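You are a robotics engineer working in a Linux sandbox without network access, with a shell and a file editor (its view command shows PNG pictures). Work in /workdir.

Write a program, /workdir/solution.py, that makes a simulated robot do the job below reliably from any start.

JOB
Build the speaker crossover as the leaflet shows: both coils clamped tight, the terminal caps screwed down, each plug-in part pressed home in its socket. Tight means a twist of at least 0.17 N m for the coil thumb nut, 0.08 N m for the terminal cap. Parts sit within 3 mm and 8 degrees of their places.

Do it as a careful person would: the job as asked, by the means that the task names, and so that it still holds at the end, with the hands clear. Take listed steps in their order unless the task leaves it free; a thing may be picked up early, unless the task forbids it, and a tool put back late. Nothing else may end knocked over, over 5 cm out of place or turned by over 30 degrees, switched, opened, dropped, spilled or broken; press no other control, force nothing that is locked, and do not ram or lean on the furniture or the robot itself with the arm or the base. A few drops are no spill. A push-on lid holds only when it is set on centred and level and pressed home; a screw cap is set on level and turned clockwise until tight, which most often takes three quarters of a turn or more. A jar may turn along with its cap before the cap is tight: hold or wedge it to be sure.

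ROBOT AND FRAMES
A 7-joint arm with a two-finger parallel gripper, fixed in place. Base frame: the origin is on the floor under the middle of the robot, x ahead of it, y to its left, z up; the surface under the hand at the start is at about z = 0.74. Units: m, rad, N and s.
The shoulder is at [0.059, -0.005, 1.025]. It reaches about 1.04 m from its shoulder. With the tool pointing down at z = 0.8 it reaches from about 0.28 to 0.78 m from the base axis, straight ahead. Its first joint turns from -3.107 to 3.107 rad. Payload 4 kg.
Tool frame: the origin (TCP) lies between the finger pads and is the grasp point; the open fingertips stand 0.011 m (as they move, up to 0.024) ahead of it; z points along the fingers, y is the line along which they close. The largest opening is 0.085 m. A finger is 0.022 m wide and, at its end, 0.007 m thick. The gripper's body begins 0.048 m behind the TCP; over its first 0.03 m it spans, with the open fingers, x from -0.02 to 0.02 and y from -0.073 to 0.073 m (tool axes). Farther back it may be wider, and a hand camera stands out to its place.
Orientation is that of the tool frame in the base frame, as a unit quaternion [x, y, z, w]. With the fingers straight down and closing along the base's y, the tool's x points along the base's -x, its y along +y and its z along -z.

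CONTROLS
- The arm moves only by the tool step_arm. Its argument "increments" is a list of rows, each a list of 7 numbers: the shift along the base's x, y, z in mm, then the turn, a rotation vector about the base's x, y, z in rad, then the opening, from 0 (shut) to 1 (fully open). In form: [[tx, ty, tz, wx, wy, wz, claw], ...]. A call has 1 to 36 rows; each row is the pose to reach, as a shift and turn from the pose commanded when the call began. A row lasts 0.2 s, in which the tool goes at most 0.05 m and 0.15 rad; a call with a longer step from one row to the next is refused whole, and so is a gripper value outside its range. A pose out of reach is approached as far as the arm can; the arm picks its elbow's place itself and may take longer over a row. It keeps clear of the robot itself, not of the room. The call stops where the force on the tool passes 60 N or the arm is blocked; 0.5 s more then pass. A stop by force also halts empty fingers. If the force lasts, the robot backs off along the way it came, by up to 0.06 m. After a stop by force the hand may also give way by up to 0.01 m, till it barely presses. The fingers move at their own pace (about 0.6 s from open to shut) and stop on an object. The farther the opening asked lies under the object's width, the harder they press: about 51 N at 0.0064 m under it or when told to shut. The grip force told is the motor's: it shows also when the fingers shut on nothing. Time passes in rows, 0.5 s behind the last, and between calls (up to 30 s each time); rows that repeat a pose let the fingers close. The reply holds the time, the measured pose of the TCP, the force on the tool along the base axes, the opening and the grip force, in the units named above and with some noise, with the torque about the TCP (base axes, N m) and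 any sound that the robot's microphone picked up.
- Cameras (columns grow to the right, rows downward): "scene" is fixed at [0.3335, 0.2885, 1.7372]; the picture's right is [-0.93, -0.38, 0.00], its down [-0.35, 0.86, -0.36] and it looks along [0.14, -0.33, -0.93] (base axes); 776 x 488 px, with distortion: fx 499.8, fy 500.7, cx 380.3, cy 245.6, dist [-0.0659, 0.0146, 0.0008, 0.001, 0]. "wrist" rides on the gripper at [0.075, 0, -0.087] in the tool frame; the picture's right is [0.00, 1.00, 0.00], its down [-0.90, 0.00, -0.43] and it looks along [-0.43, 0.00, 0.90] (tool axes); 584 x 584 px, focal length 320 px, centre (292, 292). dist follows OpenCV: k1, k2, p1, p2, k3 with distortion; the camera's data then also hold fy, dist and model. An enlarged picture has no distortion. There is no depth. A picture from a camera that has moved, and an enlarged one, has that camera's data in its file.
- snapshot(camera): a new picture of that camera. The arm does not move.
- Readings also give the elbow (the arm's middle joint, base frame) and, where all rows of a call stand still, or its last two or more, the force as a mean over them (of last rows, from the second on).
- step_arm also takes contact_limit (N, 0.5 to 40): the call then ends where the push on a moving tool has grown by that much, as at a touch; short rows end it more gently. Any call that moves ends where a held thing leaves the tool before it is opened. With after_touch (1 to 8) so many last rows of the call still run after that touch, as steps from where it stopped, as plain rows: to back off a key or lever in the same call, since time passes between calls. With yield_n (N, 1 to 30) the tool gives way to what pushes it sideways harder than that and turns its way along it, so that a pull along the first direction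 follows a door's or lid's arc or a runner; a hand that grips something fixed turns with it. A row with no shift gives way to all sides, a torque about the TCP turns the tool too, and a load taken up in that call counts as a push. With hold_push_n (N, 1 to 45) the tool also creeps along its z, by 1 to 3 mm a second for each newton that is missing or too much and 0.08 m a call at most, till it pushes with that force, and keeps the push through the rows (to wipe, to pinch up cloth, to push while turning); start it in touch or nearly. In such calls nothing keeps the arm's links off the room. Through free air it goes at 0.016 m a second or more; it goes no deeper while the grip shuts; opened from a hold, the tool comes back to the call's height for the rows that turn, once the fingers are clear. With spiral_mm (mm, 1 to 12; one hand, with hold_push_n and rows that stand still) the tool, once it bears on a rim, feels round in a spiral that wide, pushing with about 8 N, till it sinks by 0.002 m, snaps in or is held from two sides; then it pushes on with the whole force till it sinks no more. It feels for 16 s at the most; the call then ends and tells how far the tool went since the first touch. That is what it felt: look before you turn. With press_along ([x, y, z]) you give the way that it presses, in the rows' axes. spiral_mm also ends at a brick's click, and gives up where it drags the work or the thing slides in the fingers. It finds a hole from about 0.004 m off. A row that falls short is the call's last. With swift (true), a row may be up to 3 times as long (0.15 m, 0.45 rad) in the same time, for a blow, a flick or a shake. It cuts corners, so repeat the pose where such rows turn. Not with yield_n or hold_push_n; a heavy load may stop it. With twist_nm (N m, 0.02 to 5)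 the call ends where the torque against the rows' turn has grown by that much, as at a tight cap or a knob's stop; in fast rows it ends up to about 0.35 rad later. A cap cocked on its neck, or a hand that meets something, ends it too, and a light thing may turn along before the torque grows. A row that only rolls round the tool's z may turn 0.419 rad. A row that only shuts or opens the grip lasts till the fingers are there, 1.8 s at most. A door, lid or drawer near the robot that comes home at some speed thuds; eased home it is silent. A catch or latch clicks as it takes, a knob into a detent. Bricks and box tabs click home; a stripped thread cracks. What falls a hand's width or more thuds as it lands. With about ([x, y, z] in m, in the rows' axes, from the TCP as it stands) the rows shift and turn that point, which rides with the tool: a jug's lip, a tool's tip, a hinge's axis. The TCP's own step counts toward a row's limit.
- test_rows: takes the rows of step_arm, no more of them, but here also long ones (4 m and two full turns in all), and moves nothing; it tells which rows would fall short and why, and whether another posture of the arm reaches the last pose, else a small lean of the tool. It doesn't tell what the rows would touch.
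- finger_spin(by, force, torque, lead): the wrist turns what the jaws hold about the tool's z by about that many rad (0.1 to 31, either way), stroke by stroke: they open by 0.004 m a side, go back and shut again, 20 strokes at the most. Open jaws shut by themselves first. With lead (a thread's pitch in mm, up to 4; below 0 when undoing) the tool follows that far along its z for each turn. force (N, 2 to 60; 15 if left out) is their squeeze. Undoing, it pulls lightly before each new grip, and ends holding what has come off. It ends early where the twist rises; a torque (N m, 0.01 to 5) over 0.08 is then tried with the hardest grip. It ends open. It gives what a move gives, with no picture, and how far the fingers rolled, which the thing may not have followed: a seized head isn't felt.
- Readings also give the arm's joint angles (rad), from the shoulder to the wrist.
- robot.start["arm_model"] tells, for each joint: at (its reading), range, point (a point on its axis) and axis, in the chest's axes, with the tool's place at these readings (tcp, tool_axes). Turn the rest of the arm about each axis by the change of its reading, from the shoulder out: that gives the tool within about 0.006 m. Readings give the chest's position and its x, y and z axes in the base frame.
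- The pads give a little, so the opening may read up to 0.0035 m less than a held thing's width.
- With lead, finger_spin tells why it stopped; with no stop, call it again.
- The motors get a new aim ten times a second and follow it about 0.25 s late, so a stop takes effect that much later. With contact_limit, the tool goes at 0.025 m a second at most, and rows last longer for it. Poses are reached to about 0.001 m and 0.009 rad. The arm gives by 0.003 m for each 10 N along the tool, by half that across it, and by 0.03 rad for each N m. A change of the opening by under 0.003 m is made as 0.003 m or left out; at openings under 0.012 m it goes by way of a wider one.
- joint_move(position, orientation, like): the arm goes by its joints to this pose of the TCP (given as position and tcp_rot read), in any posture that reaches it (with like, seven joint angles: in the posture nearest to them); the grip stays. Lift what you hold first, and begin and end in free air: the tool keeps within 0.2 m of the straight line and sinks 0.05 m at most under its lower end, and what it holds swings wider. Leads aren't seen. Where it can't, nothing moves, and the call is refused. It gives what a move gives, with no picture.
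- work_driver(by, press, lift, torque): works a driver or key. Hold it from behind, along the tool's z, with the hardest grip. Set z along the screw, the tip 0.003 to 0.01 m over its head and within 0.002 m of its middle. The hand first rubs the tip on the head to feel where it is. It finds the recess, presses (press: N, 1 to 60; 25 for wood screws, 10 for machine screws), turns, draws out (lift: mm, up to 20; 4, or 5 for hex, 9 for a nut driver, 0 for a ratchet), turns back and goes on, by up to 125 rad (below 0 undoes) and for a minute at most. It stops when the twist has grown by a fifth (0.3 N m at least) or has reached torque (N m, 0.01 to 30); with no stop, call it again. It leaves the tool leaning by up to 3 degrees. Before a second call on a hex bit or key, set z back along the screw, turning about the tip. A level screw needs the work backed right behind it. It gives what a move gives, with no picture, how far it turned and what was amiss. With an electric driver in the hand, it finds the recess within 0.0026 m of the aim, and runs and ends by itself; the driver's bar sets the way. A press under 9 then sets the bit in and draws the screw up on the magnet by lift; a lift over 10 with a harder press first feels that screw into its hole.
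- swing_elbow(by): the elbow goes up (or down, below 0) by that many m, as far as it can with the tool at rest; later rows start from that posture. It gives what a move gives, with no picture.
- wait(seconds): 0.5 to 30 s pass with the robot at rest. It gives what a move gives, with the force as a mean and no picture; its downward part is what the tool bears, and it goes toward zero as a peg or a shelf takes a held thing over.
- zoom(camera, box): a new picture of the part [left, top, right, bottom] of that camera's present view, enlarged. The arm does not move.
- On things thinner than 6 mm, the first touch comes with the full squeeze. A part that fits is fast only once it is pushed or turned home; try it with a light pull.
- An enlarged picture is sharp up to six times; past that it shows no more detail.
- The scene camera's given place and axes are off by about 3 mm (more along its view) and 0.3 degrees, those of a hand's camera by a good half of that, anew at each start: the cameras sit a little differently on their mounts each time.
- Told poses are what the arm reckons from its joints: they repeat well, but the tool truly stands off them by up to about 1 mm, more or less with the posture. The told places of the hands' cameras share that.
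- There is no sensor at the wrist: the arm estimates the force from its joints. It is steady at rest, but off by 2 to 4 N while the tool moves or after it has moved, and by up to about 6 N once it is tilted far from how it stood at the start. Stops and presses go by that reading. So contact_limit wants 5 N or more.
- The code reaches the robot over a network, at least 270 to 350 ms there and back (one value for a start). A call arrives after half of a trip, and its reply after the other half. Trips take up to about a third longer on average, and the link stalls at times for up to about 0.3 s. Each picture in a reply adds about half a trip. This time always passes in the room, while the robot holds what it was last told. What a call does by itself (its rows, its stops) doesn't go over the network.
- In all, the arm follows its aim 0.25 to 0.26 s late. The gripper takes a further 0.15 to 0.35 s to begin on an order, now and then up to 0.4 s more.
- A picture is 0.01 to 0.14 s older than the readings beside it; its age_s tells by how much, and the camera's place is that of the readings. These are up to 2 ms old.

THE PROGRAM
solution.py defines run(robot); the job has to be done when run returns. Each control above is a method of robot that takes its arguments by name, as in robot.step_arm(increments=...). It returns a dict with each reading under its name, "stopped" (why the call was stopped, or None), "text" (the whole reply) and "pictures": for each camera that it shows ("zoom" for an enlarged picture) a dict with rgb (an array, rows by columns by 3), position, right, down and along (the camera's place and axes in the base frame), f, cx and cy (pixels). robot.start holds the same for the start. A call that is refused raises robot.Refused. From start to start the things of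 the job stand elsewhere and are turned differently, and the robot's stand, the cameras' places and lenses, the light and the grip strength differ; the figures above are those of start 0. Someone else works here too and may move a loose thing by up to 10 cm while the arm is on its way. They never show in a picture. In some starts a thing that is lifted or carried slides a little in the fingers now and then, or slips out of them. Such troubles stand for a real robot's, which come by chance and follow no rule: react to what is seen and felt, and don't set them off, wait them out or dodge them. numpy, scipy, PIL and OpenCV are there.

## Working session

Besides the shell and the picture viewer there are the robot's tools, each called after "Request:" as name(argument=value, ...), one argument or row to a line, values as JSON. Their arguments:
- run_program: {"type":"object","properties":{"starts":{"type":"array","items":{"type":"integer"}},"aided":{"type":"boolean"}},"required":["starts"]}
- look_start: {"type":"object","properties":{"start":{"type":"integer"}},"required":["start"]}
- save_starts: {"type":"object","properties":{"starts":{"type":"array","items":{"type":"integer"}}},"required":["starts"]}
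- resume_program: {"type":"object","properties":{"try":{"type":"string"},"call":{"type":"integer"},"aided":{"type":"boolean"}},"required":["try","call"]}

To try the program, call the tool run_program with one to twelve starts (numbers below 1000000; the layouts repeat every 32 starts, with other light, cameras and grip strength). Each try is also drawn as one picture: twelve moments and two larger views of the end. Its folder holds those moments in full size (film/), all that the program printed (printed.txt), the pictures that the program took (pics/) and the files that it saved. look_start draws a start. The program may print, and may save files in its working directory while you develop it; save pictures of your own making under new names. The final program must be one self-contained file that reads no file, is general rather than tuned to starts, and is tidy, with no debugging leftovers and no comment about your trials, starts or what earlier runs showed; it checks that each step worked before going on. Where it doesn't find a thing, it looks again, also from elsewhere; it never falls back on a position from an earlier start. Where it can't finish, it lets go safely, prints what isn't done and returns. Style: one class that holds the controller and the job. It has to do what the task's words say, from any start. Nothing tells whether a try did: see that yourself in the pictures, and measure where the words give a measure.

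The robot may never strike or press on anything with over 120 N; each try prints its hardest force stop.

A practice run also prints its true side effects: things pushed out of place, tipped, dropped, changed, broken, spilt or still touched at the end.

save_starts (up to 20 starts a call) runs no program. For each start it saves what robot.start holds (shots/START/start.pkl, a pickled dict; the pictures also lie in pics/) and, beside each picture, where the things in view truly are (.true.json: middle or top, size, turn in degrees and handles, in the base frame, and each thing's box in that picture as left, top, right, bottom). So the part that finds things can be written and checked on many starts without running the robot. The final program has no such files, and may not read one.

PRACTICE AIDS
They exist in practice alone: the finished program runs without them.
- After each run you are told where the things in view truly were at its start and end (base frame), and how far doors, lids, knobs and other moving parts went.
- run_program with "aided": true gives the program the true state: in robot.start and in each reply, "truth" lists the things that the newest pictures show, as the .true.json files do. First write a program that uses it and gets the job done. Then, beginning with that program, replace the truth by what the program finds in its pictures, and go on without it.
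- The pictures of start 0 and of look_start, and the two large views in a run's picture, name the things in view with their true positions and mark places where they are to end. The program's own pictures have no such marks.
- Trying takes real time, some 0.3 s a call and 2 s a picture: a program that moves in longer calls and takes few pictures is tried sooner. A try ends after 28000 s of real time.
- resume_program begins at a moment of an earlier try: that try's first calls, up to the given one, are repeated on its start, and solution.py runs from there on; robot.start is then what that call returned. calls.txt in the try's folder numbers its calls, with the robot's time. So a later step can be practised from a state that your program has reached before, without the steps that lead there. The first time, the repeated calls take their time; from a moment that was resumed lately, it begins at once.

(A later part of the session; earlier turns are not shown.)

Request:
run_program(
  starts=[107,128,130,134,138,141,144,148],
)

```text
start 107: the program ran to its end; ended at 2168 s after 864 calls; force stops 0; side effects: none; picture: runs/041_start107/film.png
truly, at the start (base frame, m): large copper coil middle [0.6, 0.45, 0.76], turned 39.0 degrees; coil clamp disc middle [0.284, 0.15, 0.749], turned 145.0 degrees; small copper coil middle [0.462, 0.436, 0.76], turned -108.0 degrees; coil clamp disc middle [0.517, 0.511, 0.752], turned -142.0 degrees; coil thumb nut middle [0.413, 0.498, 0.75], turned 120.0 degrees; coil thumb nut middle [0.362, 0.242, 0.755], turned -110.0 degrees; terminal cap middle [0.244, 0.336, 0.749], turned -81.0 degrees; terminal cap middle [0.291, 0.246, 0.758], turned -123.0 degrees; bass capacitor middle [0.71, 0.096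, 0.752], turned -178.0 degrees; midrange capacitor middle [0.659, 0.01, 0.758], turned 44.0 degrees; cement resistor middle [0.398, 0.197, 0.754], turned -167.0 degrees; cement resistor middle [0.45, -0.04, 0.754], turned -105.0 degrees; speaker relay middle [0.536, -0.231, 0.746], turned 174.0 degrees; speaker fuse middle [0.639, -0.213, 0.745], turned -81.0 degrees; grey job board middle [0.469, 0.145, 0.749], turned -80.0 degrees; crossover board middle [0.524, 0.154, 0.777], turned -80.0 degrees
truly, at the end (base frame, m): large copper coil middle [0.542, 0.239, 0.774], turned 34.0 degrees; coil clamp disc middle [0.554, 0.167, 0.787], turned 124.0 degrees; small copper coil middle [0.555, 0.168, 0.772], turned -141.0 degrees; coil clamp disc middle [0.542, 0.238, 0.791], turned -156.0 degrees; coil thumb nut middle [0.554, 0.168, 0.797], turned 65.0 degrees; coil thumb nut middle [0.542, 0.239, 0.801], turned -140.0 degrees; terminal cap middle [0.574, 0.11, 0.778], turned 130.0 degrees; terminal cap middle [0.582, 0.065, 0.778], turned -156.0 degrees; bass capacitor middle [0.47, 0.235, 0.786], turned 100.0 degrees; midrange capacitor middle [0.477, 0.191, 0.781], turned -80.0 degrees; film capacitor middle [0.485, 0.146, 0.778], turned -80.0 degrees; cement resistor middle [0.516, 0.105, 0.778], turned -80.0 degrees; cement resistor middle [0.479, 0.098, 0.778], turned -80.0 degrees; speaker relay middle [0.524, 0.061, 0.778], turned -80.0 degrees; speaker fuse middle [0.486, 0.055, 0.777], turned -80.0 degrees; crossover board middle [0.524, 0.155, 0.777], turned -80.0 degrees
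small coil's thumb nut: stopped in row 5: the held thing left the tool; the commanded pose is now the measured one
The crossover is built.

start 128: the program ran to its end; ended at 1896 s after 731 calls; force stops 0; side effects: none; picture: runs/041_start128/film.png
truly, at the start (base frame, m): large copper coil middle [0.635, 0.247, 0.762], turned 157.0 degrees; coil clamp disc middle [0.572, 0.323, 0.753], turned 9.0 degrees; small copper coil middle [0.701, 0.129, 0.757], turned 11.0 degrees; coil clamp disc middle [0.365, 0.123, 0.753], turned -20.0 degrees; coil thumb nut middle [0.422, 0.158, 0.755], turned 3.0 degrees; coil thumb nut middle [0.432, 0.276, 0.755], turned 4.0 degrees; terminal cap middle [0.395, -0.113, 0.758], turned -135.0 degrees; terminal cap middle [0.543, 0.217, 0.758], turned 73.0 degrees; bass capacitor middle [0.703, -0.096, 0.753], turned -16.0 degrees; midrange capacitor middle [0.66, -0.217, 0.749], turned 9.0 degrees; film capacitor middle [0.604, -0.188, 0.756], turned -99.0 degrees; cement resistor middle [0.389, -0.367, 0.745], turned -118.0 degrees; cement resistor middle [0.316, -0.161, 0.754], turned 3.0 degrees; speaker relay middle [0.338, -0.28, 0.758], turned -121.0 degrees; speaker fuse middle [0.483, -0.324, 0.754], turned 65.0 degrees; grey job board middle [0.5, 0.0, 0.749], turned -98.0 degrees
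truly, at the end (base frame, m): large copper coil middle [0.598, 0.067, 0.774], turned 128.0 degrees; coil clamp disc middle [0.598, 0.067, 0.791], turned -7.0 degrees; small copper coil middle [0.588, -0.005, 0.772], turned 6.0 degrees; coil clamp disc middle [0.588, -0.004, 0.787], turned -43.0 degrees; coil thumb nut middle [0.588, -0.004, 0.797], turned -36.0 degrees; coil thumb nut middle [0.598, 0.067, 0.801], turned -18.0 degrees; terminal cap middle [0.59, -0.065, 0.778], turned -112.0 degrees; terminal cap middle [0.583, -0.11, 0.778], turned 24.0 degrees; bass capacitor middle [0.528, 0.085, 0.786], turned 82.0 degrees; midrange capacitor middle [0.522, 0.042, 0.781], turned 82.0 degrees; film capacitor middle [0.515, -0.004, 0.778], turned -98.0 degrees; cement resistor middle [0.533, -0.053, 0.778], turned -98.0 degrees; cement resistor middle [0.495, -0.048, 0.778], turned -98.0 degrees; speaker relay middle [0.527, -0.096, 0.778], turned -98.0 degrees; speaker fuse middle [0.489, -0.091, 0.777], turned -98.0 degrees; crossover board middle [0.555, -0.008, 0.777], turned -98.0 degrees
film capacitor: out of reach
The crossover is built.

start 130: the program ran to its end; ended at 1941 s after 770 calls; force stops 0; side effects: none; picture: runs/041_start130/film.png
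truly, at the start (base frame, m): large copper coil middle [0.61, 0.277, 0.762], turned -6.0 degrees; coil clamp disc middle [0.743, 0.419, 0.753], turned -86.0 degrees; small copper coil middle [0.724, 0.364, 0.76], turned -148.0 degrees; coil clamp disc middle [0.368, 0.024, 0.753], turned 13.0 degrees; coil thumb nut middle [0.467, 0.226, 0.755], turned -128.0 degrees; coil thumb nut middle [0.45, 0.414, 0.755], turned 166.0 degrees; terminal cap middle [0.525, 0.366, 0.758], turned 29.0 degrees; terminal cap middle [0.45, -0.153, 0.758], turned 166.0 degrees; bass capacitor middle [0.609, -0.154, 0.761], turned 21.0 degrees; midrange capacitor middle [0.67, -0.113, 0.758], turned 38.0 degrees; film capacitor middle [0.612, -0.221, 0.756], turned -139.0 degrees; cement resistor middle [0.412, -0.031, 0.754], turned -81.0 degrees; cement resistor middle [0.382, 0.116, 0.754], turned 17.0 degrees; speaker relay middle [0.472, 0.13, 0.755], turned 16.0 degrees; speaker fuse middle [0.531, -0.144, 0.754], turned 18.0 degrees
truly, at the end (base frame, m): large copper coil middle [0.629, 0.169, 0.774], turned -5.0 degrees; coil clamp disc middle [0.63, 0.169, 0.791], turned -92.0 degrees; small copper coil middle [0.62, 0.098, 0.772], turned 177.0 degrees; coil clamp disc middle [0.621, 0.098, 0.787], turned 19.0 degrees; coil thumb nut middle [0.621, 0.097, 0.797], turned -137.0 degrees; coil thumb nut middle [0.63, 0.169, 0.801], turned 122.0 degrees; terminal cap middle [0.623, 0.037, 0.778], turned -3.0 degrees; terminal cap middle [0.618, -0.009, 0.778], turned -172.0 degrees; bass capacitor middle [0.559, 0.186, 0.786], turned -97.0 degrees; midrange capacitor middle [0.554, 0.142, 0.781], turned 83.0 degrees; film capacitor middle [0.548, 0.097, 0.779], turned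 83.0 degrees; cement resistor middle [0.566, 0.048, 0.778], turned -97.0 degrees; cement resistor middle [0.529, 0.053, 0.778], turned 83.0 degrees; speaker relay middle [0.561, 0.004, 0.779], turned 83.0 degrees; speaker fuse middle [0.523, 0.009, 0.777], turned 83.0 degrees; crossover board middle [0.588, 0.094, 0.777], turned -97.0 degrees
white resistor: the fingers missed it
The crossover is built.

start 134: the program ran to its end; ended at 2312 s after 922 calls; force stops 0; side effects: none; picture: runs/041_start134/film.png
truly, at the start (base frame, m): large copper coil middle [0.478, 0.586, 0.762], turned 91.0 degrees; coil clamp disc middle [0.451, 0.656, 0.744], turned -118.0 degrees; small copper coil middle [0.526, 0.506, 0.76], turned -150.0 degrees; coil clamp disc middle [0.301, 0.58, 0.753], turned 170.0 degrees; coil thumb nut middle [0.343, 0.178, 0.755], turned -61.0 degrees; coil thumb nut middle [0.368, 0.592, 0.755], turned -119.0 degrees; terminal cap middle [0.336, 0.248, 0.758], turned -93.0 degrees; terminal cap middle [0.266, 0.478, 0.758], turned -114.0 degrees; bass capacitor middle [0.605, 0.057, 0.762], turned -141.0 degrees; midrange capacitor middle [0.64, 0.132, 0.758], turned 100.0 degrees; film capacitor middle [0.544, -0.017, 0.756], turned -170.0 degrees; cement resistor middle [0.385, -0.077, 0.754], turned 77.0 degrees; cement resistor middle [0.381, 0.14, 0.754], turned -78.0 degrees; speaker relay middle [0.284, 0.155, 0.754], turned -33.0 degrees; speaker fuse middle [0.53, -0.1, 0.745], turned -117.0 degrees
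truly, at the end (base frame, m): large copper coil middle [0.502, 0.369, 0.774], turned 77.0 degrees; coil clamp disc middle [0.501, 0.37, 0.791], turned -148.0 degrees; small copper coil middle [0.519, 0.3, 0.772], turned -171.0 degrees; coil clamp disc middle [0.519, 0.3, 0.787], turned 125.0 degrees; coil thumb nut middle [0.519, 0.3, 0.797], turned -71.0 degrees; coil thumb nut middle [0.502, 0.37, 0.801], turned -152.0 degrees; terminal cap middle [0.544, 0.244, 0.778], turned -103.0 degrees; terminal cap middle [0.555, 0.2, 0.778], turned -150.0 degrees; bass capacitor middle [0.43, 0.36, 0.786], turned -76.0 degrees; midrange capacitor middle [0.441, 0.317, 0.781], turned 104.0 degrees; film capacitor middle [0.452, 0.273, 0.779], turned -76.0 degrees; cement resistor middle [0.486, 0.234, 0.778], turned -76.0 degrees; cement resistor middle [0.45, 0.225, 0.778], turned -76.0 degrees; speaker relay middle [0.497, 0.191, 0.778], turned -76.0 degrees; speaker fuse middle [0.46, 0.182, 0.777], turned -76.0 degrees; crossover board middle [0.49, 0.284, 0.777], turned -76.0 degrees
large coil: the fingers missed it
fuse: it slipped out of the fingers
The crossover is built.

start 138: the program ran to its end; ended at 2005 s after 744 calls; force stops 0; side effects: none; picture: runs/041_start138/film.png
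truly, at the start (base frame, m): large copper coil middle [0.255, 0.754, 0.761], turned 142.0 degrees; coil clamp disc middle [0.168, 0.631, 0.753], turned -93.0 degrees; small copper coil middle [0.504, 0.491, 0.757], turned 175.0 degrees; coil clamp disc middle [0.067, 0.532, 0.753], turned 139.0 degrees; coil thumb nut middle [0.194, 0.449, 0.755], turned -45.0 degrees; coil thumb nut middle [0.098, 0.425, 0.755], turned 132.0 degrees; terminal cap middle [0.138, 0.4, 0.758], turned -129.0 degrees; terminal cap middle [0.052, 0.477, 0.758], turned -150.0 degrees; bass capacitor middle [0.459, 0.542, 0.758], turned 75.0 degrees; midrange capacitor middle [0.621, 0.29, 0.758], turned 134.0 degrees; film capacitor middle [0.579, 0.306, 0.756], turned -35.0 degrees; cement resistor middle [0.187, 0.411, 0.754], turned -36.0 degrees; cement resistor middle [0.449, 0.088, 0.754], turned -157.0 degrees; speaker relay middle [0.293, 0.298, 0.755], turned -97.0 degrees; speaker fuse middle [0.174, 0.336, 0.754], turned 97.0 degrees; green signal lead middle [0.736, 0.179, 0.742]
truly, at the end (base frame, m): large copper coil middle [0.332, 0.539, 0.774], turned 131.0 degrees; coil clamp disc middle [0.333, 0.539, 0.791], turned -101.0 degrees; small copper coil middle [0.381, 0.486, 0.772], turned -163.0 degrees; coil clamp disc middle [0.381, 0.485, 0.787], turned 124.0 degrees; coil thumb nut middle [0.332, 0.539, 0.801], turned -80.0 degrees; coil thumb nut middle [0.381, 0.486, 0.797], turned 95.0 degrees; terminal cap middle [0.429, 0.449, 0.778], turned -148.0 degrees; terminal cap middle [0.461, 0.415, 0.778], turned 165.0 degrees; bass capacitor middle [0.274, 0.496, 0.786], turned -47.0 degrees; midrange capacitor middle [0.304, 0.464, 0.781], turned 133.0 degrees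; film capacitor middle [0.335, 0.43, 0.778], turned -47.0 degrees; cement resistor middle [0.384, 0.412, 0.778], turned -47.0 degrees; cement resistor middle [0.356, 0.387, 0.778], turned -47.0 degrees; speaker relay middle [0.414, 0.38, 0.778], turned -47.0 degrees; speaker fuse middle [0.386, 0.354, 0.777], turned -47.0 degrees; crossover board middle [0.363, 0.458, 0.777], turned -47.0 degrees
small coil's disc: the fingers missed it
The crossover is built.

start 141: the program ran to its end; ended at 1955 s after 719 calls; force stops 0; side effects: none; picture: runs/041_start141/film.png
truly, at the start (base frame, m): large copper coil middle [0.591, 0.372, 0.762], turned -93.0 degrees; coil clamp disc middle [0.541, 0.517, 0.751], turned -17.0 degrees; small copper coil middle [0.48, 0.337, 0.76], turned -27.0 degrees; coil clamp disc middle [0.324, 0.338, 0.753], turned -44.0 degrees; coil thumb nut middle [0.339, 0.218, 0.755], turned 156.0 degrees; coil thumb nut middle [0.361, 0.062, 0.755], turned -36.0 degrees; terminal cap middle [0.408, 0.512, 0.749], turned -177.0 degrees; terminal cap middle [0.301, 0.282, 0.758], turned 37.0 degrees; bass capacitor middle [0.637, -0.088, 0.762], turned -47.0 degrees; midrange capacitor middle [0.622, -0.019, 0.758], turned 34.0 degrees; film capacitor middle [0.68, -0.034, 0.755], turned 60.0 degrees; cement resistor middle [0.404, 0.033, 0.754], turned 9.0 degrees; cement resistor middle [0.363, -0.156, 0.754], turned 37.0 degrees; speaker relay middle [0.374, -0.032, 0.755], turned 161.0 degrees; speaker fuse middle [0.45, -0.053, 0.754], turned 117.0 degrees; crossover board middle [0.527, 0.156, 0.777], turned -81.0 degrees
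truly, at the end (base frame, m): large copper coil middle [0.546, 0.241, 0.774], turned -91.0 degrees; coil clamp disc middle [0.546, 0.24, 0.791], turned -75.0 degrees; small copper coil middle [0.558, 0.17, 0.772], turned -55.0 degrees; coil clamp disc middle [0.558, 0.17, 0.787], turned -89.0 degrees; coil thumb nut middle [0.558, 0.17, 0.797], turned 146.0 degrees; coil thumb nut middle [0.547, 0.241, 0.801], turned -27.0 degrees; terminal cap middle [0.578, 0.112, 0.778], turned 116.0 degrees; terminal cap middle [0.585, 0.066, 0.778], turned -19.0 degrees; bass capacitor middle [0.474, 0.237, 0.786], turned 99.0 degrees; midrange capacitor middle [0.481, 0.194, 0.781], turned -81.0 degrees; film capacitor middle [0.489, 0.148, 0.778], turned 99.0 degrees; cement resistor middle [0.52, 0.107, 0.778], turned 99.0 degrees; cement resistor middle [0.482, 0.1, 0.778], turned -81.0 degrees; speaker relay middle [0.527, 0.063, 0.778], turned -81.0 degrees; speaker fuse middle [0.489, 0.057, 0.777], turned -81.0 degrees; crossover board middle [0.528, 0.157, 0.777], turned -81.0 degrees
The crossover is built.

start 144: the program ran to its end; ended at 1986 s after 746 calls; force stops 0; side effects: none; picture: runs/041_start144/film.png
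truly, at the start (base frame, m): large copper coil middle [0.734, 0.319, 0.762], turned -12.0 degrees; coil clamp disc middle [0.531, 0.384, 0.753], turned -107.0 degrees; small copper coil middle [0.677, 0.233, 0.76], turned 80.0 degrees; coil clamp disc middle [0.363, 0.116, 0.749], turned 164.0 degrees; coil thumb nut middle [0.43, 0.087, 0.755], turned -54.0 degrees; coil thumb nut middle [0.446, 0.343, 0.755], turned -155.0 degrees; terminal cap middle [0.547, 0.232, 0.758], turned 80.0 degrees; terminal cap middle [0.459, 0.003, 0.758], turned 150.0 degrees; bass capacitor middle [0.544, -0.123, 0.764], turned -99.0 degrees; midrange capacitor middle [0.693, -0.094, 0.756], turned -40.0 degrees; film capacitor middle [0.635, -0.139, 0.756], turned 85.0 degrees; cement resistor middle [0.528, -0.178, 0.754], turned -104.0 degrees; cement resistor middle [0.492, -0.26, 0.754], turned 47.0 degrees; speaker relay middle [0.352, -0.1, 0.755], turned -133.0 degrees; speaker fuse middle [0.565, -0.279, 0.752], turned -11.0 degrees; green signal lead middle [0.612, -0.392, 0.742]
truly, at the end (base frame, m): large copper coil middle [0.641, 0.148, 0.774], turned -5.0 degrees; coil clamp disc middle [0.641, 0.148, 0.791], turned -138.0 degrees; small copper coil middle [0.63, 0.077, 0.772], turned 62.0 degrees; coil clamp disc middle [0.63, 0.077, 0.787], turned 156.0 degrees; coil thumb nut middle [0.63, 0.077, 0.797], turned -51.0 degrees; coil thumb nut middle [0.641, 0.148, 0.801], turned 171.0 degrees; terminal cap middle [0.631, 0.016, 0.778], turned 51.0 degrees; bass capacitor middle [0.571, 0.167, 0.786], turned -99.0 degrees; midrange capacitor middle [0.564, 0.124, 0.781], turned 81.0 degrees; film capacitor middle [0.557, 0.078, 0.778], turned 81.0 degrees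; cement resistor middle [0.574, 0.029, 0.778], turned -99.0 degrees; cement resistor middle [0.537, 0.035, 0.778], turned -99.0 degrees; speaker relay middle [0.567, -0.015, 0.778], turned -99.0 degrees; speaker fuse middle [0.53, -0.009, 0.777], turned 81.0 degrees; crossover board middle [0.597, 0.074, 0.777], turned -99.0 degrees; grey job board middle [0.543, 0.082, 0.749], turned -99.0 degrees
The crossover is built.

start 148: the program ran to its end; ended at 2124 s after 826 calls; force stops 0; side effects: none; picture: runs/041_start148/film.png
truly, at the start (base frame, m): large copper coil middle [0.476, 0.522, 0.762], turned 1.0 degrees; coil clamp disc middle [0.235, 0.332, 0.753], turned 89.0 degrees; small copper coil middle [0.592, 0.415, 0.76], turned 47.0 degrees; coil clamp disc middle [0.529, 0.111, 0.753], turned -7.0 degrees; coil thumb nut middle [0.443, 0.193, 0.755], turned -119.0 degrees; coil thumb nut middle [0.286, 0.464, 0.746], turned -126.0 degrees; terminal cap middle [0.502, 0.009, 0.749], turned 121.0 degrees; terminal cap middle [0.687, 0.023, 0.758], turned 153.0 degrees; bass capacitor middle [0.752, 0.077, 0.761], turned 56.0 degrees; midrange capacitor middle [0.809, 0.116, 0.758], turned 17.0 degrees; film capacitor middle [0.863, 0.096, 0.756], turned -147.0 degrees; cement resistor middle [0.561, -0.032, 0.752], turned -24.0 degrees; cement resistor middle [0.708, 0.104, 0.754], turned -129.0 degrees; speaker relay middle [0.566, 0.027, 0.755], turned 70.0 degrees; speaker fuse middle [0.409, 0.168, 0.754], turned 35.0 degrees; grey job board middle [0.56, 0.213, 0.749], turned -44.0 degrees
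truly, at the end (base frame, m): large copper coil middle [0.562, 0.331, 0.774], turned -19.0 degrees; coil clamp disc middle [0.562, 0.332, 0.791], turned 67.0 degrees; small copper coil middle [0.61, 0.31, 0.772], turned 29.0 degrees; coil clamp disc middle [0.614, 0.282, 0.785], turned 9.0 degrees; coil thumb nut middle [0.615, 0.282, 0.797], turned 115.0 degrees; coil thumb nut middle [0.562, 0.331, 0.801], turned -162.0 degrees; terminal cap middle [0.665, 0.248, 0.778], turned 139.0 degrees; terminal cap middle [0.698, 0.216, 0.778], turned -177.0 degrees; bass capacitor middle [0.507, 0.285, 0.786], turned -44.0 degrees; midrange capacitor middle [0.539, 0.255, 0.781], turned -44.0 degrees; film capacitor middle [0.572, 0.223, 0.779], turned 136.0 degrees; cement resistor middle [0.622, 0.208, 0.778], turned 136.0 degrees; cement resistor middle [0.596, 0.181, 0.778], turned 136.0 degrees; speaker relay middle [0.654, 0.178, 0.779], turned 136.0 degrees; speaker fuse middle [0.628, 0.15, 0.777], turned 136.0 degrees; crossover board middle [0.598, 0.253, 0.777], turned -44.0 degrees
small coil: stopped in row 8: the held thing left the tool; the commanded pose is now the measured one
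relay: stopped in row 17: the held thing left the tool; the commanded pose is now the measured one
fuse: stopped in row 4: the held thing left the tool; the commanded pose is now the measured one
The crossover is built.
```

View /workdir/runs/041_start148/film.png

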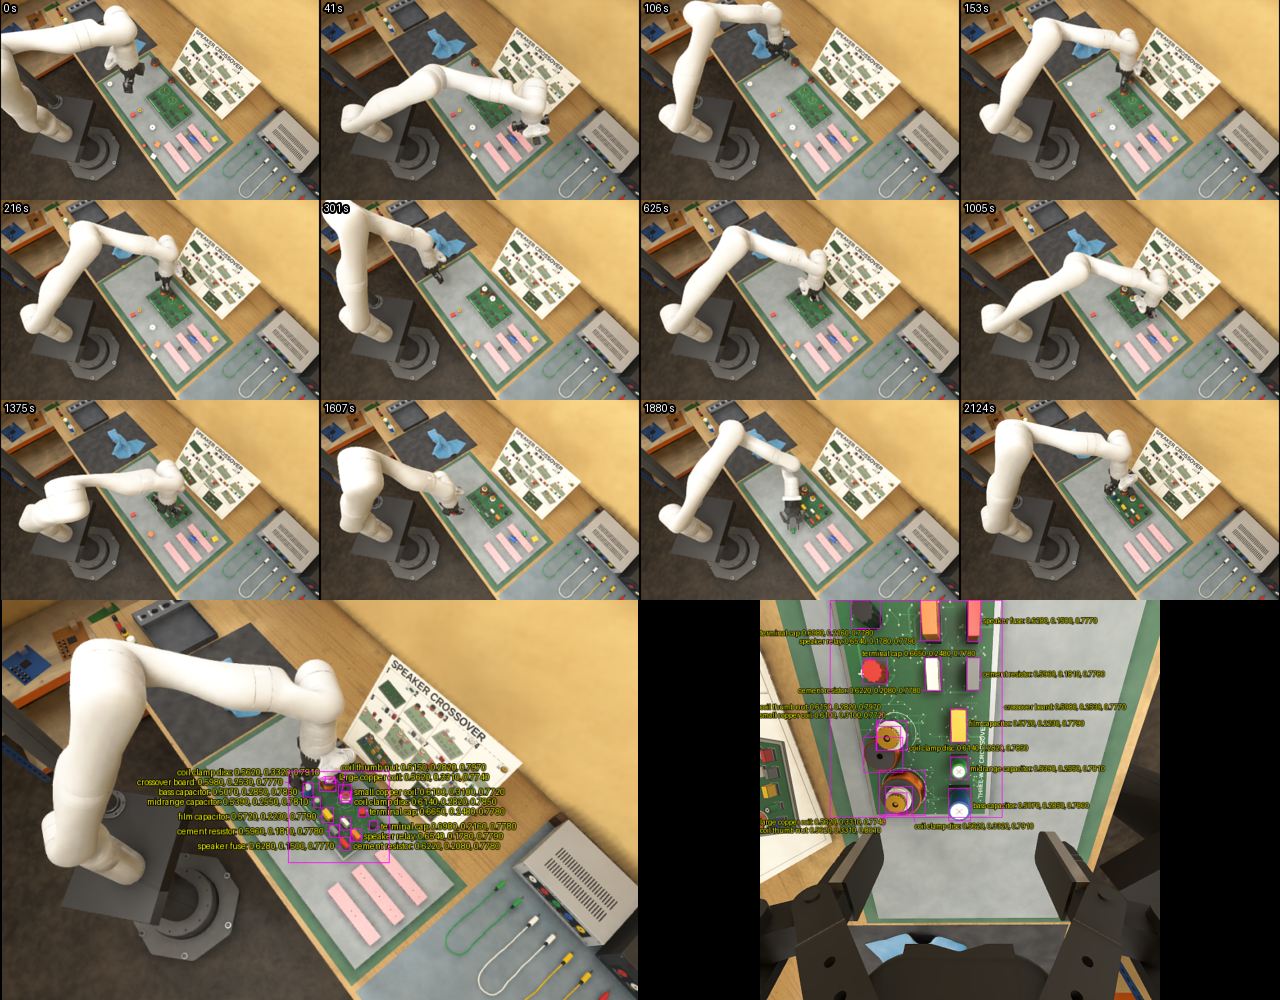

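```bash
cd /workdir && cat src/e_job.py
```

```text
    # ------------------------------------------------------------ finding the parts

    def unmounted(self):
        return [spec for spec in KIT if spec not in self.mounted]

    def survey(self, area):
        """Looks the area over for the parts that are not yet mounted, each time from other places."""
        aside = np.array([(0, 0), (45, 35), (-45, -25), (40, -35), (-40, 40)][self.surveys % 5])
        self.surveys += 1
        views, (left, right, front, back) = [], area
        for row, y in enumerate(range(front + 95, back - 140, 160)):
            for x in range(left + 170, right - 140, 200)[::(-1) ** row]:
                with suppress(Trouble):
                    views.append(self.view_of(self.look((*((x, y) + aside), 10), 140, (0, -20, 310))))
        if len(views) < 6:
            raise Trouble('the table cannot be looked over')
        if self.white is None:
            self.white = find_white(views)
            score, edge = find_leaflet(views, self.white)
            if score > 0.4:
                self.leaflet = Solid(edge @ turn('x', -33) @ shift(0, 47, 150), (215, 50, 153), 0)
        taken = fixtures() + [body_of(spec, seat_of(spec), 3) for spec in self.mounted]

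        def trust(spec, point):
            drawn = distance(self.leaflet, np.linspace(point, (0, 120, 320), 20)).min() < 0
            if drawn or point[2] > 25 and min(distance(solid, point) for solid in taken) < 3:
                return 0
            doubts = sum(np.linalg.norm(point - place) < 15 for other, place in self.doubted if other.size == spec.size)
            return 0.5 ** (doubts + (abs(point[0]) > 390))

        self.loose = find_parts(views, self.unmounted(), self.white, area, trust)

    def inspect(self, spec):
        """Looks closely at a loose part from two sides, makes sure that it is this part, and gives its pose.
        A lying part is seen from its ends, which tell its top from its foot; a round capacitor from its flanks."""
        middle, axis = self.loose[spec][:3, 3], self.loose[spec][:3, 2]
        heading = bearing(axis) + 90 * (spec.round and spec.kind == 'plug') if abs(axis[2]) < 0.8 else 0
        side = carry(turn('z', heading + (0, 35, -35)[self.attempt % 3]), (60 if spec.pitch else 75, 0, 0))
        radius = 0.6 * max(spec.size) + 18
        views = [self.view_of(self.look(middle, radius, sign * side + (0, -15, 165))) for sign in (1, -1)]
        part = fit_loose(spec, middle, views, self.white)
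        scores = judge(spec, part, views, self.white, 2)
        rival_scores = [judge(rival, fit_loose(rival, part[:3, 3], views, self.white), views, self.white, 2).mean()
                        for rival in kinds_of(self.unmounted())
                        if rival.size != spec.size and filling(rival, part, views, self.white) > 0.3]
        too_dull = spec == WHITE_RESISTOR and brightness(spec, part, views, self.white) < WHITENESS
        if too_dull or scores.min() < 0.17 or max(rival_scores, default=0) > 1.15 * scores.mean():
            self.doubted.append((spec, self.loose.pop(spec)[:3, 3]))
            raise Trouble('it is not where it was seen')
        self.loose[spec] = part
        return part

    # ------------------------------------------------------------ taking and setting down

    def plans_for(self, spec, part, detour):
        """The ways to handle a loose part, cheapest first: (cost, holds, the pose it ends in, whether that is its
        seat). `detour` is the cost of first setting it down in a better way."""
        flat, plans = laid_flat(spec, part) is not None, []
        for holds in holds_of(spec):
            hold = holds.tools[holds.costs.argmin()]
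            tool = part @ hold
            if lean_of(tool) > MOST_LEAN or abs(tool[2, 1]) > 0.6:
                continue
            cost = self.effort(tool) + 2 * abs(tool[2, 1])
            rest_cost, down = best_rest(spec, hold)
            plans.append((cost + rest_cost + detour, holds, resting(spec, down), False))
            if flat and holds.width == spec.size[0] and holds.pitch in ((-30, -35, -40) if spec.pitch else (0,)):
                for seat in seats_of(spec)[::1 if spec.pitch else 3]:
                    poor_sight = 0
                    if spec.pitch:
                        poor_sight = 2 * self.is_hidden(spec, seat @ hold) - spec.round * (holds.pitch + 30) / 15
                    plans.append((cost + self.effort(seat @ hold) + poor_sight, holds, seat, True))
        return sorted(plans, key=lambda plan: plan[0])

    def choose_grip(self, spec, part, detour):
        """The best grip on a loose part; a rough pinch where the fingers cannot get at its sides."""
        solids, best_cost, best = self.solids(without=spec), 50, None
        for cost, holds, end, direct in self.plans_for(spec, part, detour):
            if cost > best_cost:
                break
            width, around = holds.width, solids if direct else [block(TABLE, MAT_TOP - 4)]
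            costs = cost + holds.costs + tightness(end @ holds.tools, (width, width + RELEASE), around, 1)
            if direct and spec.kind in TORQUES:
                costs = costs + np.hypot(*holds.tools[:, :2, 3].T) / 4
            hopeful = np.flatnonzero(costs < best_cost)
            for play, extra in ((14, 0), (6, 0.4)) if len(hopeful) else ():
                tools = part @ holds.tools[hopeful]
                totals = costs[hopeful] + extra + tightness(tools, (width, width + play), solids, 1 if direct else -0.7)
                if totals.min() < best_cost:
                    best_cost, best = totals.min(), Grip(tools[totals.argmin()], width + play, width, direct)
        if best_cost > detour + 4.5:
            for tool, width, cost in pinches_of(spec, part):
                cost += detour + 3 + self.effort(tool) + best_rest(spec, inv(part) @ tool)[0]
                if cost < best_cost:
                    cost += tightness([tool], (width, width + 6), solids, -0.7)[0]
                if cost < best_cost:
                    best_cost, best = cost, Grip(tool, width + 6, width, False)
        if best is None:
            raise Trouble('the fingers cannot get at it')
        return best

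    def pick(self, spec, detour):
        """Takes the part up; tells whether it can be mounted as it is held."""
        part = self.inspect(spec)
        tool, self.width, width, direct = self.choose_grip(spec, part, detour)
        self.travel(backed_off(tool, 32), then=[tool])
        if not self.feel_way(tool, 10):
            self.move(tool)
        if np.linalg.norm((self.hand - tool)[:3, 3]) > 2.5:
            self.barred.append(tool)
            raise Trouble('the fingers met something')
        hand = placed(tool, self.hand[:3, 3])
        self.set_fingers(width - SQUEEZE)
        if not -3 < self.reading['width'] * 1000 - width < 2.5:
            self.barred += [tool, tool @ turn('z', 180)]
            self.set_fingers(width + 12)
            self.doubted.append((spec, self.loose.pop(spec)[:3, 3]))
            raise Trouble('the fingers missed it')
        self.carried, self.held, self.snapped = spec, inv(hand) @ part, False
        self.held[1, 3] = 0
        del self.loose[spec]
        self.back_off(35)
        self.check_grip()
        return direct

    def is_holding(self):
        return self.held is not None and self.reading['width'] * 1000 > self.width + SQUEEZE - 5

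    def check_grip(self):
        if not self.is_holding():
            raise Trouble('it slipped out of the fingers')

    def look_at_held(self):
        """Sees how the part sits in the fingers now, and gives the view. A tilt too slight to tell counts as none."""
        self.check_grip()
        spec, expected = self.carried, self.hand @ self.held
        view = self.view_of(self.take_picture(carry(expected, 0.4 * foot_of(spec)), 0.6 * max(spec.size) + 16))
        part = fit_held(spec, expected, self.hand, view, self.white)
        tilt = np.cross(part[:3, 2], expected[:3, 2])
        if np.linalg.norm(tilt) < np.radians(4):
            part = placed(pose(rotvec=tilt) @ part, part[:3, 3])
        if spec.round and spec.pitch:
            part = part @ turn('z', find_cross(spec, part, view))
        self.held = inv(self.hand) @ part
        return view

    def release(self, play):
        self.set_fingers(self.reading['width'] * 1000 + play)
        self.held = None

    def set_down(self):
        """Lays the held part on a free spot of the mat, turned so that it is easy to take for mounting."""
        spec, solids = self.carried, self.solids()
        rest = resting(spec, best_rest(spec, inv(self.held))[1])
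        if (lean := lean_of(rest @ inv(self.held))) > MOST_LEAN:
            rest = placed(pose(rotvec=lean_and_yaw(rest @ inv(self.held))[0] * (55 / lean - 1)) @ rest, rest[:3, 3])
        rest[2, 3] -= min(clearance([rest @ inv(self.held)], self.width + SQUEEZE, solids[:2])[0] + 4, 0)
        spots = np.mgrid[-290:291:36, -180:81:26, 0:1].reshape(3, -1).T
        room = np.min([distance(solid, spots + (0, 0, MAT_TOP + 5)) for solid in solids[2:]], 0) - max(spec.size) / 2
        parts, costs = [], []
        for spot, gap in zip(spots[room > 18], room[room > 18]):
            for part in shift(*spot) @ spins('z', range(0, 360, 30)) @ rest:
                cost = np.linalg.norm(spot[:2] - self.hand[:2, 3]) / 600 + ramp(-gap, -45, -18)
                cost += 3 * arm_strain(tool_pose(spot + (0, 30, 40), 0), self.shoulder)
                if abs(part[2, 2]) < 0.5:
                    lean = np.cross((0, 0, 0.96), part[:3, 2])
                    again = tool_pose(part[:3, 3] + (0, 0, 14), bearing(part[:3, 2]), lean)
                    cost += min(self.effort(again), 9) + 5 * (clearance([again], 45, solids[2:])[0] < 8)
                parts.append(part)
                costs.append(cost)
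        tools = [part @ inv(self.held) for part in parts]
        index = self.easiest([shift(z=8) @ tool for tool in tools], self.width + SQUEEZE + 13, 0, costs=costs)
        self.travel(shift(z=20) @ tools[index], then=[tools[index]])
        self.check_grip()
        self.feel_way(shift(z=-3) @ tools[index], 6, slowly=9)
        self.release(12)
        self.loose[spec] = parts[index]
        self.back_off(35)

    # ------------------------------------------------------------ mounting

    def over(self, seat, height):
        """The tool pose that has the held part so high over its seat."""
        return shift(z=height) @ seat @ inv(self.held)

    def offset_from(self, seat):
        """Where the held part's foot is, from where it is to be."""
        return carry(self.hand @ self.held, foot_of(self.carried)) - carry(seat, foot_of(self.carried))

    def hover(self, seat, height):
        """Brings the held part exactly so high over its seat."""
        if stopped := self.move(self.over(seat, height + 4), stride=8) or self.move(self.over(seat, height), stride=1):
            raise Trouble(stopped)

    def thread_on(self, seat, entry):
        """Lowers the held part over its stud or post as far as it goes freely; tells whether it got there."""
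        self.hover(seat, entry + 2)
        self.feel_way(self.over(seat, entry - 3), 8, slowly=9)
        if self.offset_from(seat)[2] > entry - 1.5:
            self.command(self.robot.step_arm, increments=self.rows([self.aim] * 5), hold_push_n=10, spiral_mm=4)
            seat = shift(*self.offset_from(seat)[:2]) @ seat
        enough = entry - 2.2 if self.carried.kind in TORQUES else 2.5
        for force in (8, 11, 14):
            self.feel_way(self.over(seat, -1.5), force, slowly=12)
            if self.offset_from(seat)[2] < enough:
                return True
        return False

    def set_pins(self, seat, height):
        """Lowers the held part's pins with a light push, aiming at this height over the seat; tells where they stay."""
        self.hover(seat, PIN_LENGTH + 2)
        if stopped := self.follow(between(self.aim, self.over(seat, height), 0.7)):
            raise Trouble(stopped)
        return self.offset_from(seat)[2]

    def plug_in(self, seat):
        """Pushes the held part into its socket, if its pins sink deeper there than on the socket's top beside
        the funnels. Tells whether they went in."""
        for _ in range(2):
            on_top = self.set_pins(shift(y=-4.2) @ seat, 4)
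            self.follow(between(self.aim, shift(z=8) @ self.aim, 3))
            if on_top > 5:
                break
            seat = shift(y=1.5) @ seat  # they passed the socket's front edge, so they stand nearer than reckoned
        if self.set_pins(seat, 1.5) > on_top - 0.6:
            return False
        return self.press(self.over(seat, 0)[2, 3]) > 18 or self.snapped

    def mount(self, spec):
        """Sets the held part onto its stud or post, or its pins into their socket, and keeps hold of it."""
        entry = PIN_LENGTH if spec.pitch else (STUD_TOPS | POST_TOPS)[spec.place[:2]] - spec.place[2]
        width, seats = self.width + SQUEEZE + RELEASE, seats_of(spec)
        seat = seats[self.easiest(seats @ inv(self.held), width, 0.5)]
        self.travel(self.over(seat, entry + 12), then=[self.over(seat, 0)])
        for _ in range(3):
            view = self.look_at_held()
            tool = self.over(seat, 0)
            if clearance([tool], width, self.solids())[0] < -0.5 or lean_of(tool) > (50 if spec.pitch else 4):
                raise Trouble('it has slid in the fingers')
            if spec.pitch:
                # The picture tells nothing along its line of sight, so after a miss the aim goes nearer or farther.
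                onward = carry(turn('z', bearing(spec.place - view.eye)), ((0, 1.5, -1.5)[self.misses % 3], 0, 0))
                across = 0 if self.is_hidden(spec, self.hand) else find_socket(spec, view, self.white)
                went_on = self.plug_in(shift(*onward + across) @ seat)
            else:
                went_on = self.thread_on(seat, entry)
            self.check_grip()
            self.misses = 0 if went_on else self.misses + 1
            if went_on:
                self.mounted.append(spec)
                return
            self.move(shift(z=entry + 12 - self.offset_from(seat)[2]) @ self.aim, stride=4)
        raise Trouble('it does not go on')

    def feel_top(self, spec):
        """Touches the part in its place with the shut fingers; tells how far it stands higher than it should."""
        beside = 16 if spec.place[:2] in STUD_TOPS else 0
        top = np.add(spec.place, (0, 0, spec.size[2] + finger_tip(0)))
        tools = [tool_pose(top, yaw) @ shift(x=beside) for yaw in range(0, 360, 30)]
        tool = tools[self.easiest([shift(z=2) @ tool for tool in tools], 0, 1)]
        self.width = 0.0
        self.travel(shift(z=16) @ tool, then=[tool])
        self.feel_way(shift(z=SUNK - 2) @ tool, 7, slowly=17.5)
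        return (self.hand - tool)[2, 3]

    def screw_down(self, spec):
        """Turns the nut or cap between the fingers until it is tight; tells whether it got so."""
        if np.linalg.norm(self.hand[:2, 3] - spec.place[:2]) > 1.8 and self.held is not None:
            self.release(8)
            self.move(placed(self.aim, (*spec.place[:2], self.hand[2, 3])))
        self.held = None
        for _ in range(4):
            stopped = self.command(self.robot.finger_spin, by=20, force=20, torque=TORQUES[spec.kind], lead=1)
            self.width = self.reading['width'] * 1000
            if stopped:
                return 'torque asked for' in stopped
        return False

    def press_top(self, proud):
        """Presses a plug-in part home with the shut fingers, which stand on it."""
        lowest = self.hand[2, 3] - proud - 3
        self.snapped = self.snapped and proud < PROUD
        self.follow(between(self.aim, shift(z=-9) @ self.aim, 1))
        self.press(lowest)

    def screw_again(self, spec, proud):
        """Takes a new hold of the nut or cap that the fingers stand on and tightens it; tells whether it got tight."""
        self.back_off(25)
        self.width = spec.size[0] + 10.0
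        height = spec.size[2] + proud - 7.5 + finger_tip(spec.size[0])
        tool = placed(self.aim, np.add(spec.place, (0, 0, height)))
        self.move(shift(z=20) @ tool, stride=8)
        self.feel_way(tool, 10)
        return self.screw_down(spec)

    def fasten(self, spec):
        """Screws or presses the mounted part home, and feels that it sits at its height."""
        fast = spec.kind in ('coil', 'disc')
        if self.held is not None:
            if spec.kind in TORQUES:
                fast = self.screw_down(spec)
            else:
                self.release(RELEASE)
            self.back_off(45)
        for tries_left in (3, 2, 1, 0):
            proud = self.feel_top(spec)
            if fast and SUNK < proud < PROUD:
                self.back_off(20)
                return
            if tries_left and spec.pitch and SUNK < proud < 6.5:
                self.press_top(proud)
                fast = True
            elif tries_left and spec.kind in TORQUES and SUNK < proud < 12:
                fast = self.screw_again(spec, proud)
            self.back_off(25)
        if proud < SUNK:
            self.mounted.remove(spec)
            raise Trouble('it is not in its place')
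        if spec.kind not in TORQUES:
            self.mounted.remove(spec)
            self.loose[spec] = shift(z=proud) @ seat_of(spec)
        raise Trouble('it is not home')

    # ------------------------------------------------------------ the job

    def put_aside(self, spec):
        self.pick(spec, 0)
        self.set_down()

    def bring(self, spec):
        """Fetches the part and mounts it; one that lies awkwardly is first set down in a better way."""
        for area in SEARCH_AREAS:
            if spec not in self.loose:
                self.survey(area)
        if spec not in self.loose:
            raise Trouble('it was not found')
        for other, part in list(self.loose.items()):
            hemming = self.attempt > 2 and np.linalg.norm((part - self.loose[spec])[:3, 3]) < 30 + max(spec.size) / 2
            if other != spec and (inside(BOARD, *part[:2, 3]) or hemming):
                self.put_aside(other)
        self.calibrate(known=True)
        for detour in (4, 8, 12, 12, 12):
            if self.pick(spec, detour):
                self.mount(spec)
                return
            self.set_down()
        raise Trouble('it cannot be turned the right way')

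    def free_hand(self):
        """After trouble: gets the hand clear and empty. A part lost over its place may well have dropped into it."""
        if self.held is not None and not self.is_holding() and self.carried not in self.mounted:
            if np.linalg.norm(self.offset_from(seat_of(self.carried))[:2]) < 6:
                self.mounted.append(self.carried)
        if self.held is not None and self.carried in self.mounted:
            self.release(RELEASE)
        self.back_off(max(100 - self.hand[2, 3], 5))
        if self.is_holding():
            self.look_at_held()
            self.set_down()
        self.held = None

    def install(self, spec):
        for self.attempt in range(14):
            try:
                if self.attempt:
                    self.free_hand()
                if spec not in self.mounted:
                    self.bring(spec)
                self.fasten(spec)
                return True
            except (Trouble, self.robot.Refused) as trouble:
                print(f'{spec.name}: {trouble}')
        return False

    def is_seated(self, spec):
        proud = self.feel_top(spec)
        self.back_off(20)
        return SUNK < proud < PROUD

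    def withdraw(self):
        """Lets go of anything still held where it finds support, and raises the open hand."""
        with suppress(Trouble):
            self.free_hand()
        if self.is_holding():
            self.feel_way(placed(self.aim, (*self.hand[:2, 3], 0)), 8)
            self.release(12)
        self.back_off(max(200 - self.hand[2, 3], 5))
        self.set_fingers(85)

    def build(self):
        """Installs the parts in the leaflet's order, then feels the plug-in parts over and mends what came loose."""
        left = list(KIT)
        try:
            self.locate_board()
            self.calibrate(known=False)
            for _ in range(2 * len(KIT)):
                if not left or not self.install(left[0]):
                    break
                left = left[1:] or [spec for spec in KIT if spec.pitch and spec != left[0] and not self.is_seated(spec)]
        except (Trouble, self.robot.Refused) as trouble:
            print(f'Stopped: {trouble}')
        with suppress(self.robot.Refused):
            self.withdraw()
        print('Not done: ' + ', '.join(spec.name for spec in left) if left else 'The crossover is built.')


def run(robot):
    Crossover(robot).build()
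```

```bash
cd /workdir && ls runs/041_start148 runs/041_start148/film; ls runs/041_start148/pics | head -150 | tr '\n' ' '; head -150 runs/041_start148/calls.txt | cut -c1-170
```

```text
runs/041_start148:
calls.txt
film
film.png
pics
printed.txt
solution.py

runs/041_start148/film:
00_0s.png
01_41s.png
02_106s.png
03_153s.png
04_216s.png
05_301s.png
06_625s.png
07_1005s.png
08_1375s.png
09_1607s.png
10_1880s.png
11_2124s.png
000_scene.json 000_scene.png 000_wrist.json 000_wrist.png 003_zoom.json 003_zoom.png 007_zoom.json 007_zoom.png 011_zoom.json 011_zoom.png 015_zoom.json 015_zoom.png 019_zoom.json 019_zoom.png 022_zoom.json 022_zoom.png 026_zoom.json 026_zoom.png 029_zoom.json 029_zoom.png 033_zoom.json 033_zoom.png 036_zoom.json 036_zoom.png 040_zoom.json 040_zoom.png 043_zoom.json 043_zoom.png 047_zoom.json 047_zoom.png 050_zoom.json 050_zoom.png 054_zoom.json 054_zoom.png 057_zoom.json 057_zoom.png 061_zoom.json 061_zoom.png 065_zoom.json 065_zoom.png 068_zoom.json 068_zoom.png 080_zoom.json 080_zoom.png 096_zoom.json 096_zoom.png 100_zoom.json 100_zoom.png 103_zoom.json 103_zoom.png 123_zoom.json 123_zoom.png 127_zoom.json 127_zoom.png 130_zoom.json 130_zoom.png 140_zoom.json 140_zoom.png 156_zoom.json 156_zoom.png 159_zoom.json 159_zoom.png 162_zoom.json 162_zoom.png 172_zoom.json 172_zoom.png 187_zoom.json 187_zoom.png 190_zoom.json 190_zoom.png 194_zoom.json 194_zoom.png 204_zoom.json 204_zoom.png 222_zoom.json 222_zoom.png 225_zoom.json 225_zoom.png 228_zoom.json 228_zoom.png 238_zoom.json 238_zoom.png 256_zoom.json 256_zoom.png 259_zoom.json 259_zoom.png 262_zoom.json 262_zoom.png 272_zoom.json 272_zoom.png 287_zoom.json 287_zoom.png 290_zoom.json 290_zoom.png 294_zoom.json 294_zoom.png 303_zoom.json 303_zoom.png 318_zoom.json 318_zoom.png 321_zoom.json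 321_zoom.png 324_zoom.json 324_zoom.png 340_zoom.json 340_zoom.png 343_zoom.json 343_zoom.png 354_zoom.json 354_zoom.png 380_zoom.json 380_zoom.png 383_zoom.json 383_zoom.png 387_zoom.json 387_zoom.png 403_zoom.json 403_zoom.png 406_zoom.json 406_zoom.png 416_zoom.json 416_zoom.png 442_zoom.json 442_zoom.png 445_zoom.json 445_zoom.png 448_zoom.json 448_zoom.png 461_zoom.json 461_zoom.png 464_zoom.json 464_zoom.png 467_zoom.json 467_zoom.png 470_zoom.json 470_zoom.png 473_zoom.json 473_zoom.png 476_zoom.json 476_zoom.png 479_zoom.json 479_zoom.png 482_zoom.json 482_zoom.png 485_zoom.json 485_zoom.png 488_zoom.json 488_zoom.png 491_zoom.json 491_zoom.png 1 0.7 s test_rows
2 3.7 s step_arm
3 4.1 s zoom
4 4.7 s test_rows
5 8.8 s step_arm
6 9.1 s zoom
7 9.7 s test_rows
8 14.2 s step_arm
9 14.5 s zoom
10 15.1 s test_rows
11 19.4 s step_arm
12 19.7 s zoom
13 20.4 s test_rows
14 25.2 s step_arm
15 25.6 s zoom
16 26.2 s test_rows
17 29.0 s step_arm
18 29.4 s zoom
19 30.0 s test_rows
20 33.2 s step_arm
21 33.6 s zoom
22 34.2 s test_rows
23 37.0 s step_arm
24 37.4 s zoom
25 38.0 s test_rows
26 40.7 s step_arm
27 41.0 s zoom
28 41.7 s test_rows
29 44.6 s step_arm
30 44.9 s zoom
31 45.6 s test_rows
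32 48.8 s step_arm
33 49.2 s zoom
34 49.8 s test_rows
35 52.7 s step_arm
36 53.1 s zoom
37 53.7 s test_rows
38 56.3 s step_arm
39 56.7 s zoom
40 57.3 s test_rows
41 60.1 s step_arm
42 60.5 s zoom
43 61.1 s test_rows
44 63.9 s step_arm
45 64.3 s zoom
46 64.9 s test_rows
47 67.5 s step_arm
48 67.9 s zoom
49 91.6 s test_rows
50 94.7 s step_arm
51 95.1 s zoom
52 95.7 s test_rows
53 98.8 s step_arm
54 99.2 s zoom
55 99.7 s test_rows
56 103.2 s step_arm
57 103.6 s zoom
58 106.1 s test_rows
59 108.9 s step_arm
60 111.6 s step_arm
61 113.3 s step_arm
62 114.7 s step_arm
63 116.8 s step_arm
64 117.1 s test_rows
65 120.2 s step_arm
66 120.5 s zoom
67 122.6 s step_arm
68 124.9 s step_arm
69 127.1 s step_arm
70 132.2 s step_arm
71 134.8 s step_arm
72 137.0 s step_arm
73 137.4 s test_rows
74 139.5 s step_arm
75 144.0 s step_arm
76 145.9 s step_arm
77 146.3 s test_rows
78 149.1 s step_arm
79 149.5 s zoom
80 150.1 s test_rows
81 152.6 s step_arm
82 152.9 s zoom
83 153.5 s test_rows
84 157.0 s step_arm
85 157.3 s zoom
86 159.0 s test_rows
87 161.6 s step_arm
88 164.3 s step_arm
89 166.0 s step_arm
90 167.4 s step_arm
91 169.5 s step_arm
92 169.8 s test_rows
93 172.0 s step_arm
94 173.5 s step_arm
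95 175.2 s step_arm
96 175.5 s test_rows
97 178.2 s step_arm
98 183.0 s step_arm
99 184.8 s step_arm
100 185.2 s test_rows
101 187.9 s step_arm
102 188.3 s zoom
103 188.9 s test_rows
104 192.6 s step_arm
105 193.0 s zoom
106 193.6 s test_rows
107 196.2 s step_arm
108 196.6 s zoom
109 199.4 s test_rows
110 202.1 s step_arm
111 204.7 s step_arm
112 206.4 s step_arm
113 207.8 s step_arm
114 209.9 s step_arm
115 210.2 s test_rows
116 213.9 s step_arm
117 214.2 s zoom
118 216.3 s step_arm
119 218.6 s step_arm
120 220.8 s step_arm
121 224.6 s step_arm
122 226.1 s step_arm
123 228.3 s step_arm
124 228.7 s test_rows
125 231.2 s step_arm
126 236.1 s step_arm
127 238.0 s step_arm
128 238.4 s test_rows
129 241.2 s step_arm
130 241.6 s zoom
131 242.2 s test_rows
132 245.1 s step_arm
133 245.5 s zoom
134 246.1 s test_rows
135 250.3 s step_arm
136 250.6 s zoom
137 253.8 s test_rows
138 256.6 s step_arm
139 259.3 s step_arm
140 260.9 s step_arm
141 262.3 s step_arm
142 264.4 s step_arm
143 264.7 s test_rows
144 267.8 s step_arm
145 268.2 s zoom
146 270.2 s step_arm
147 272.4 s step_arm
148 274.7 s step_arm
149 278.5 s step_arm
150 280.0 s step_arm
```

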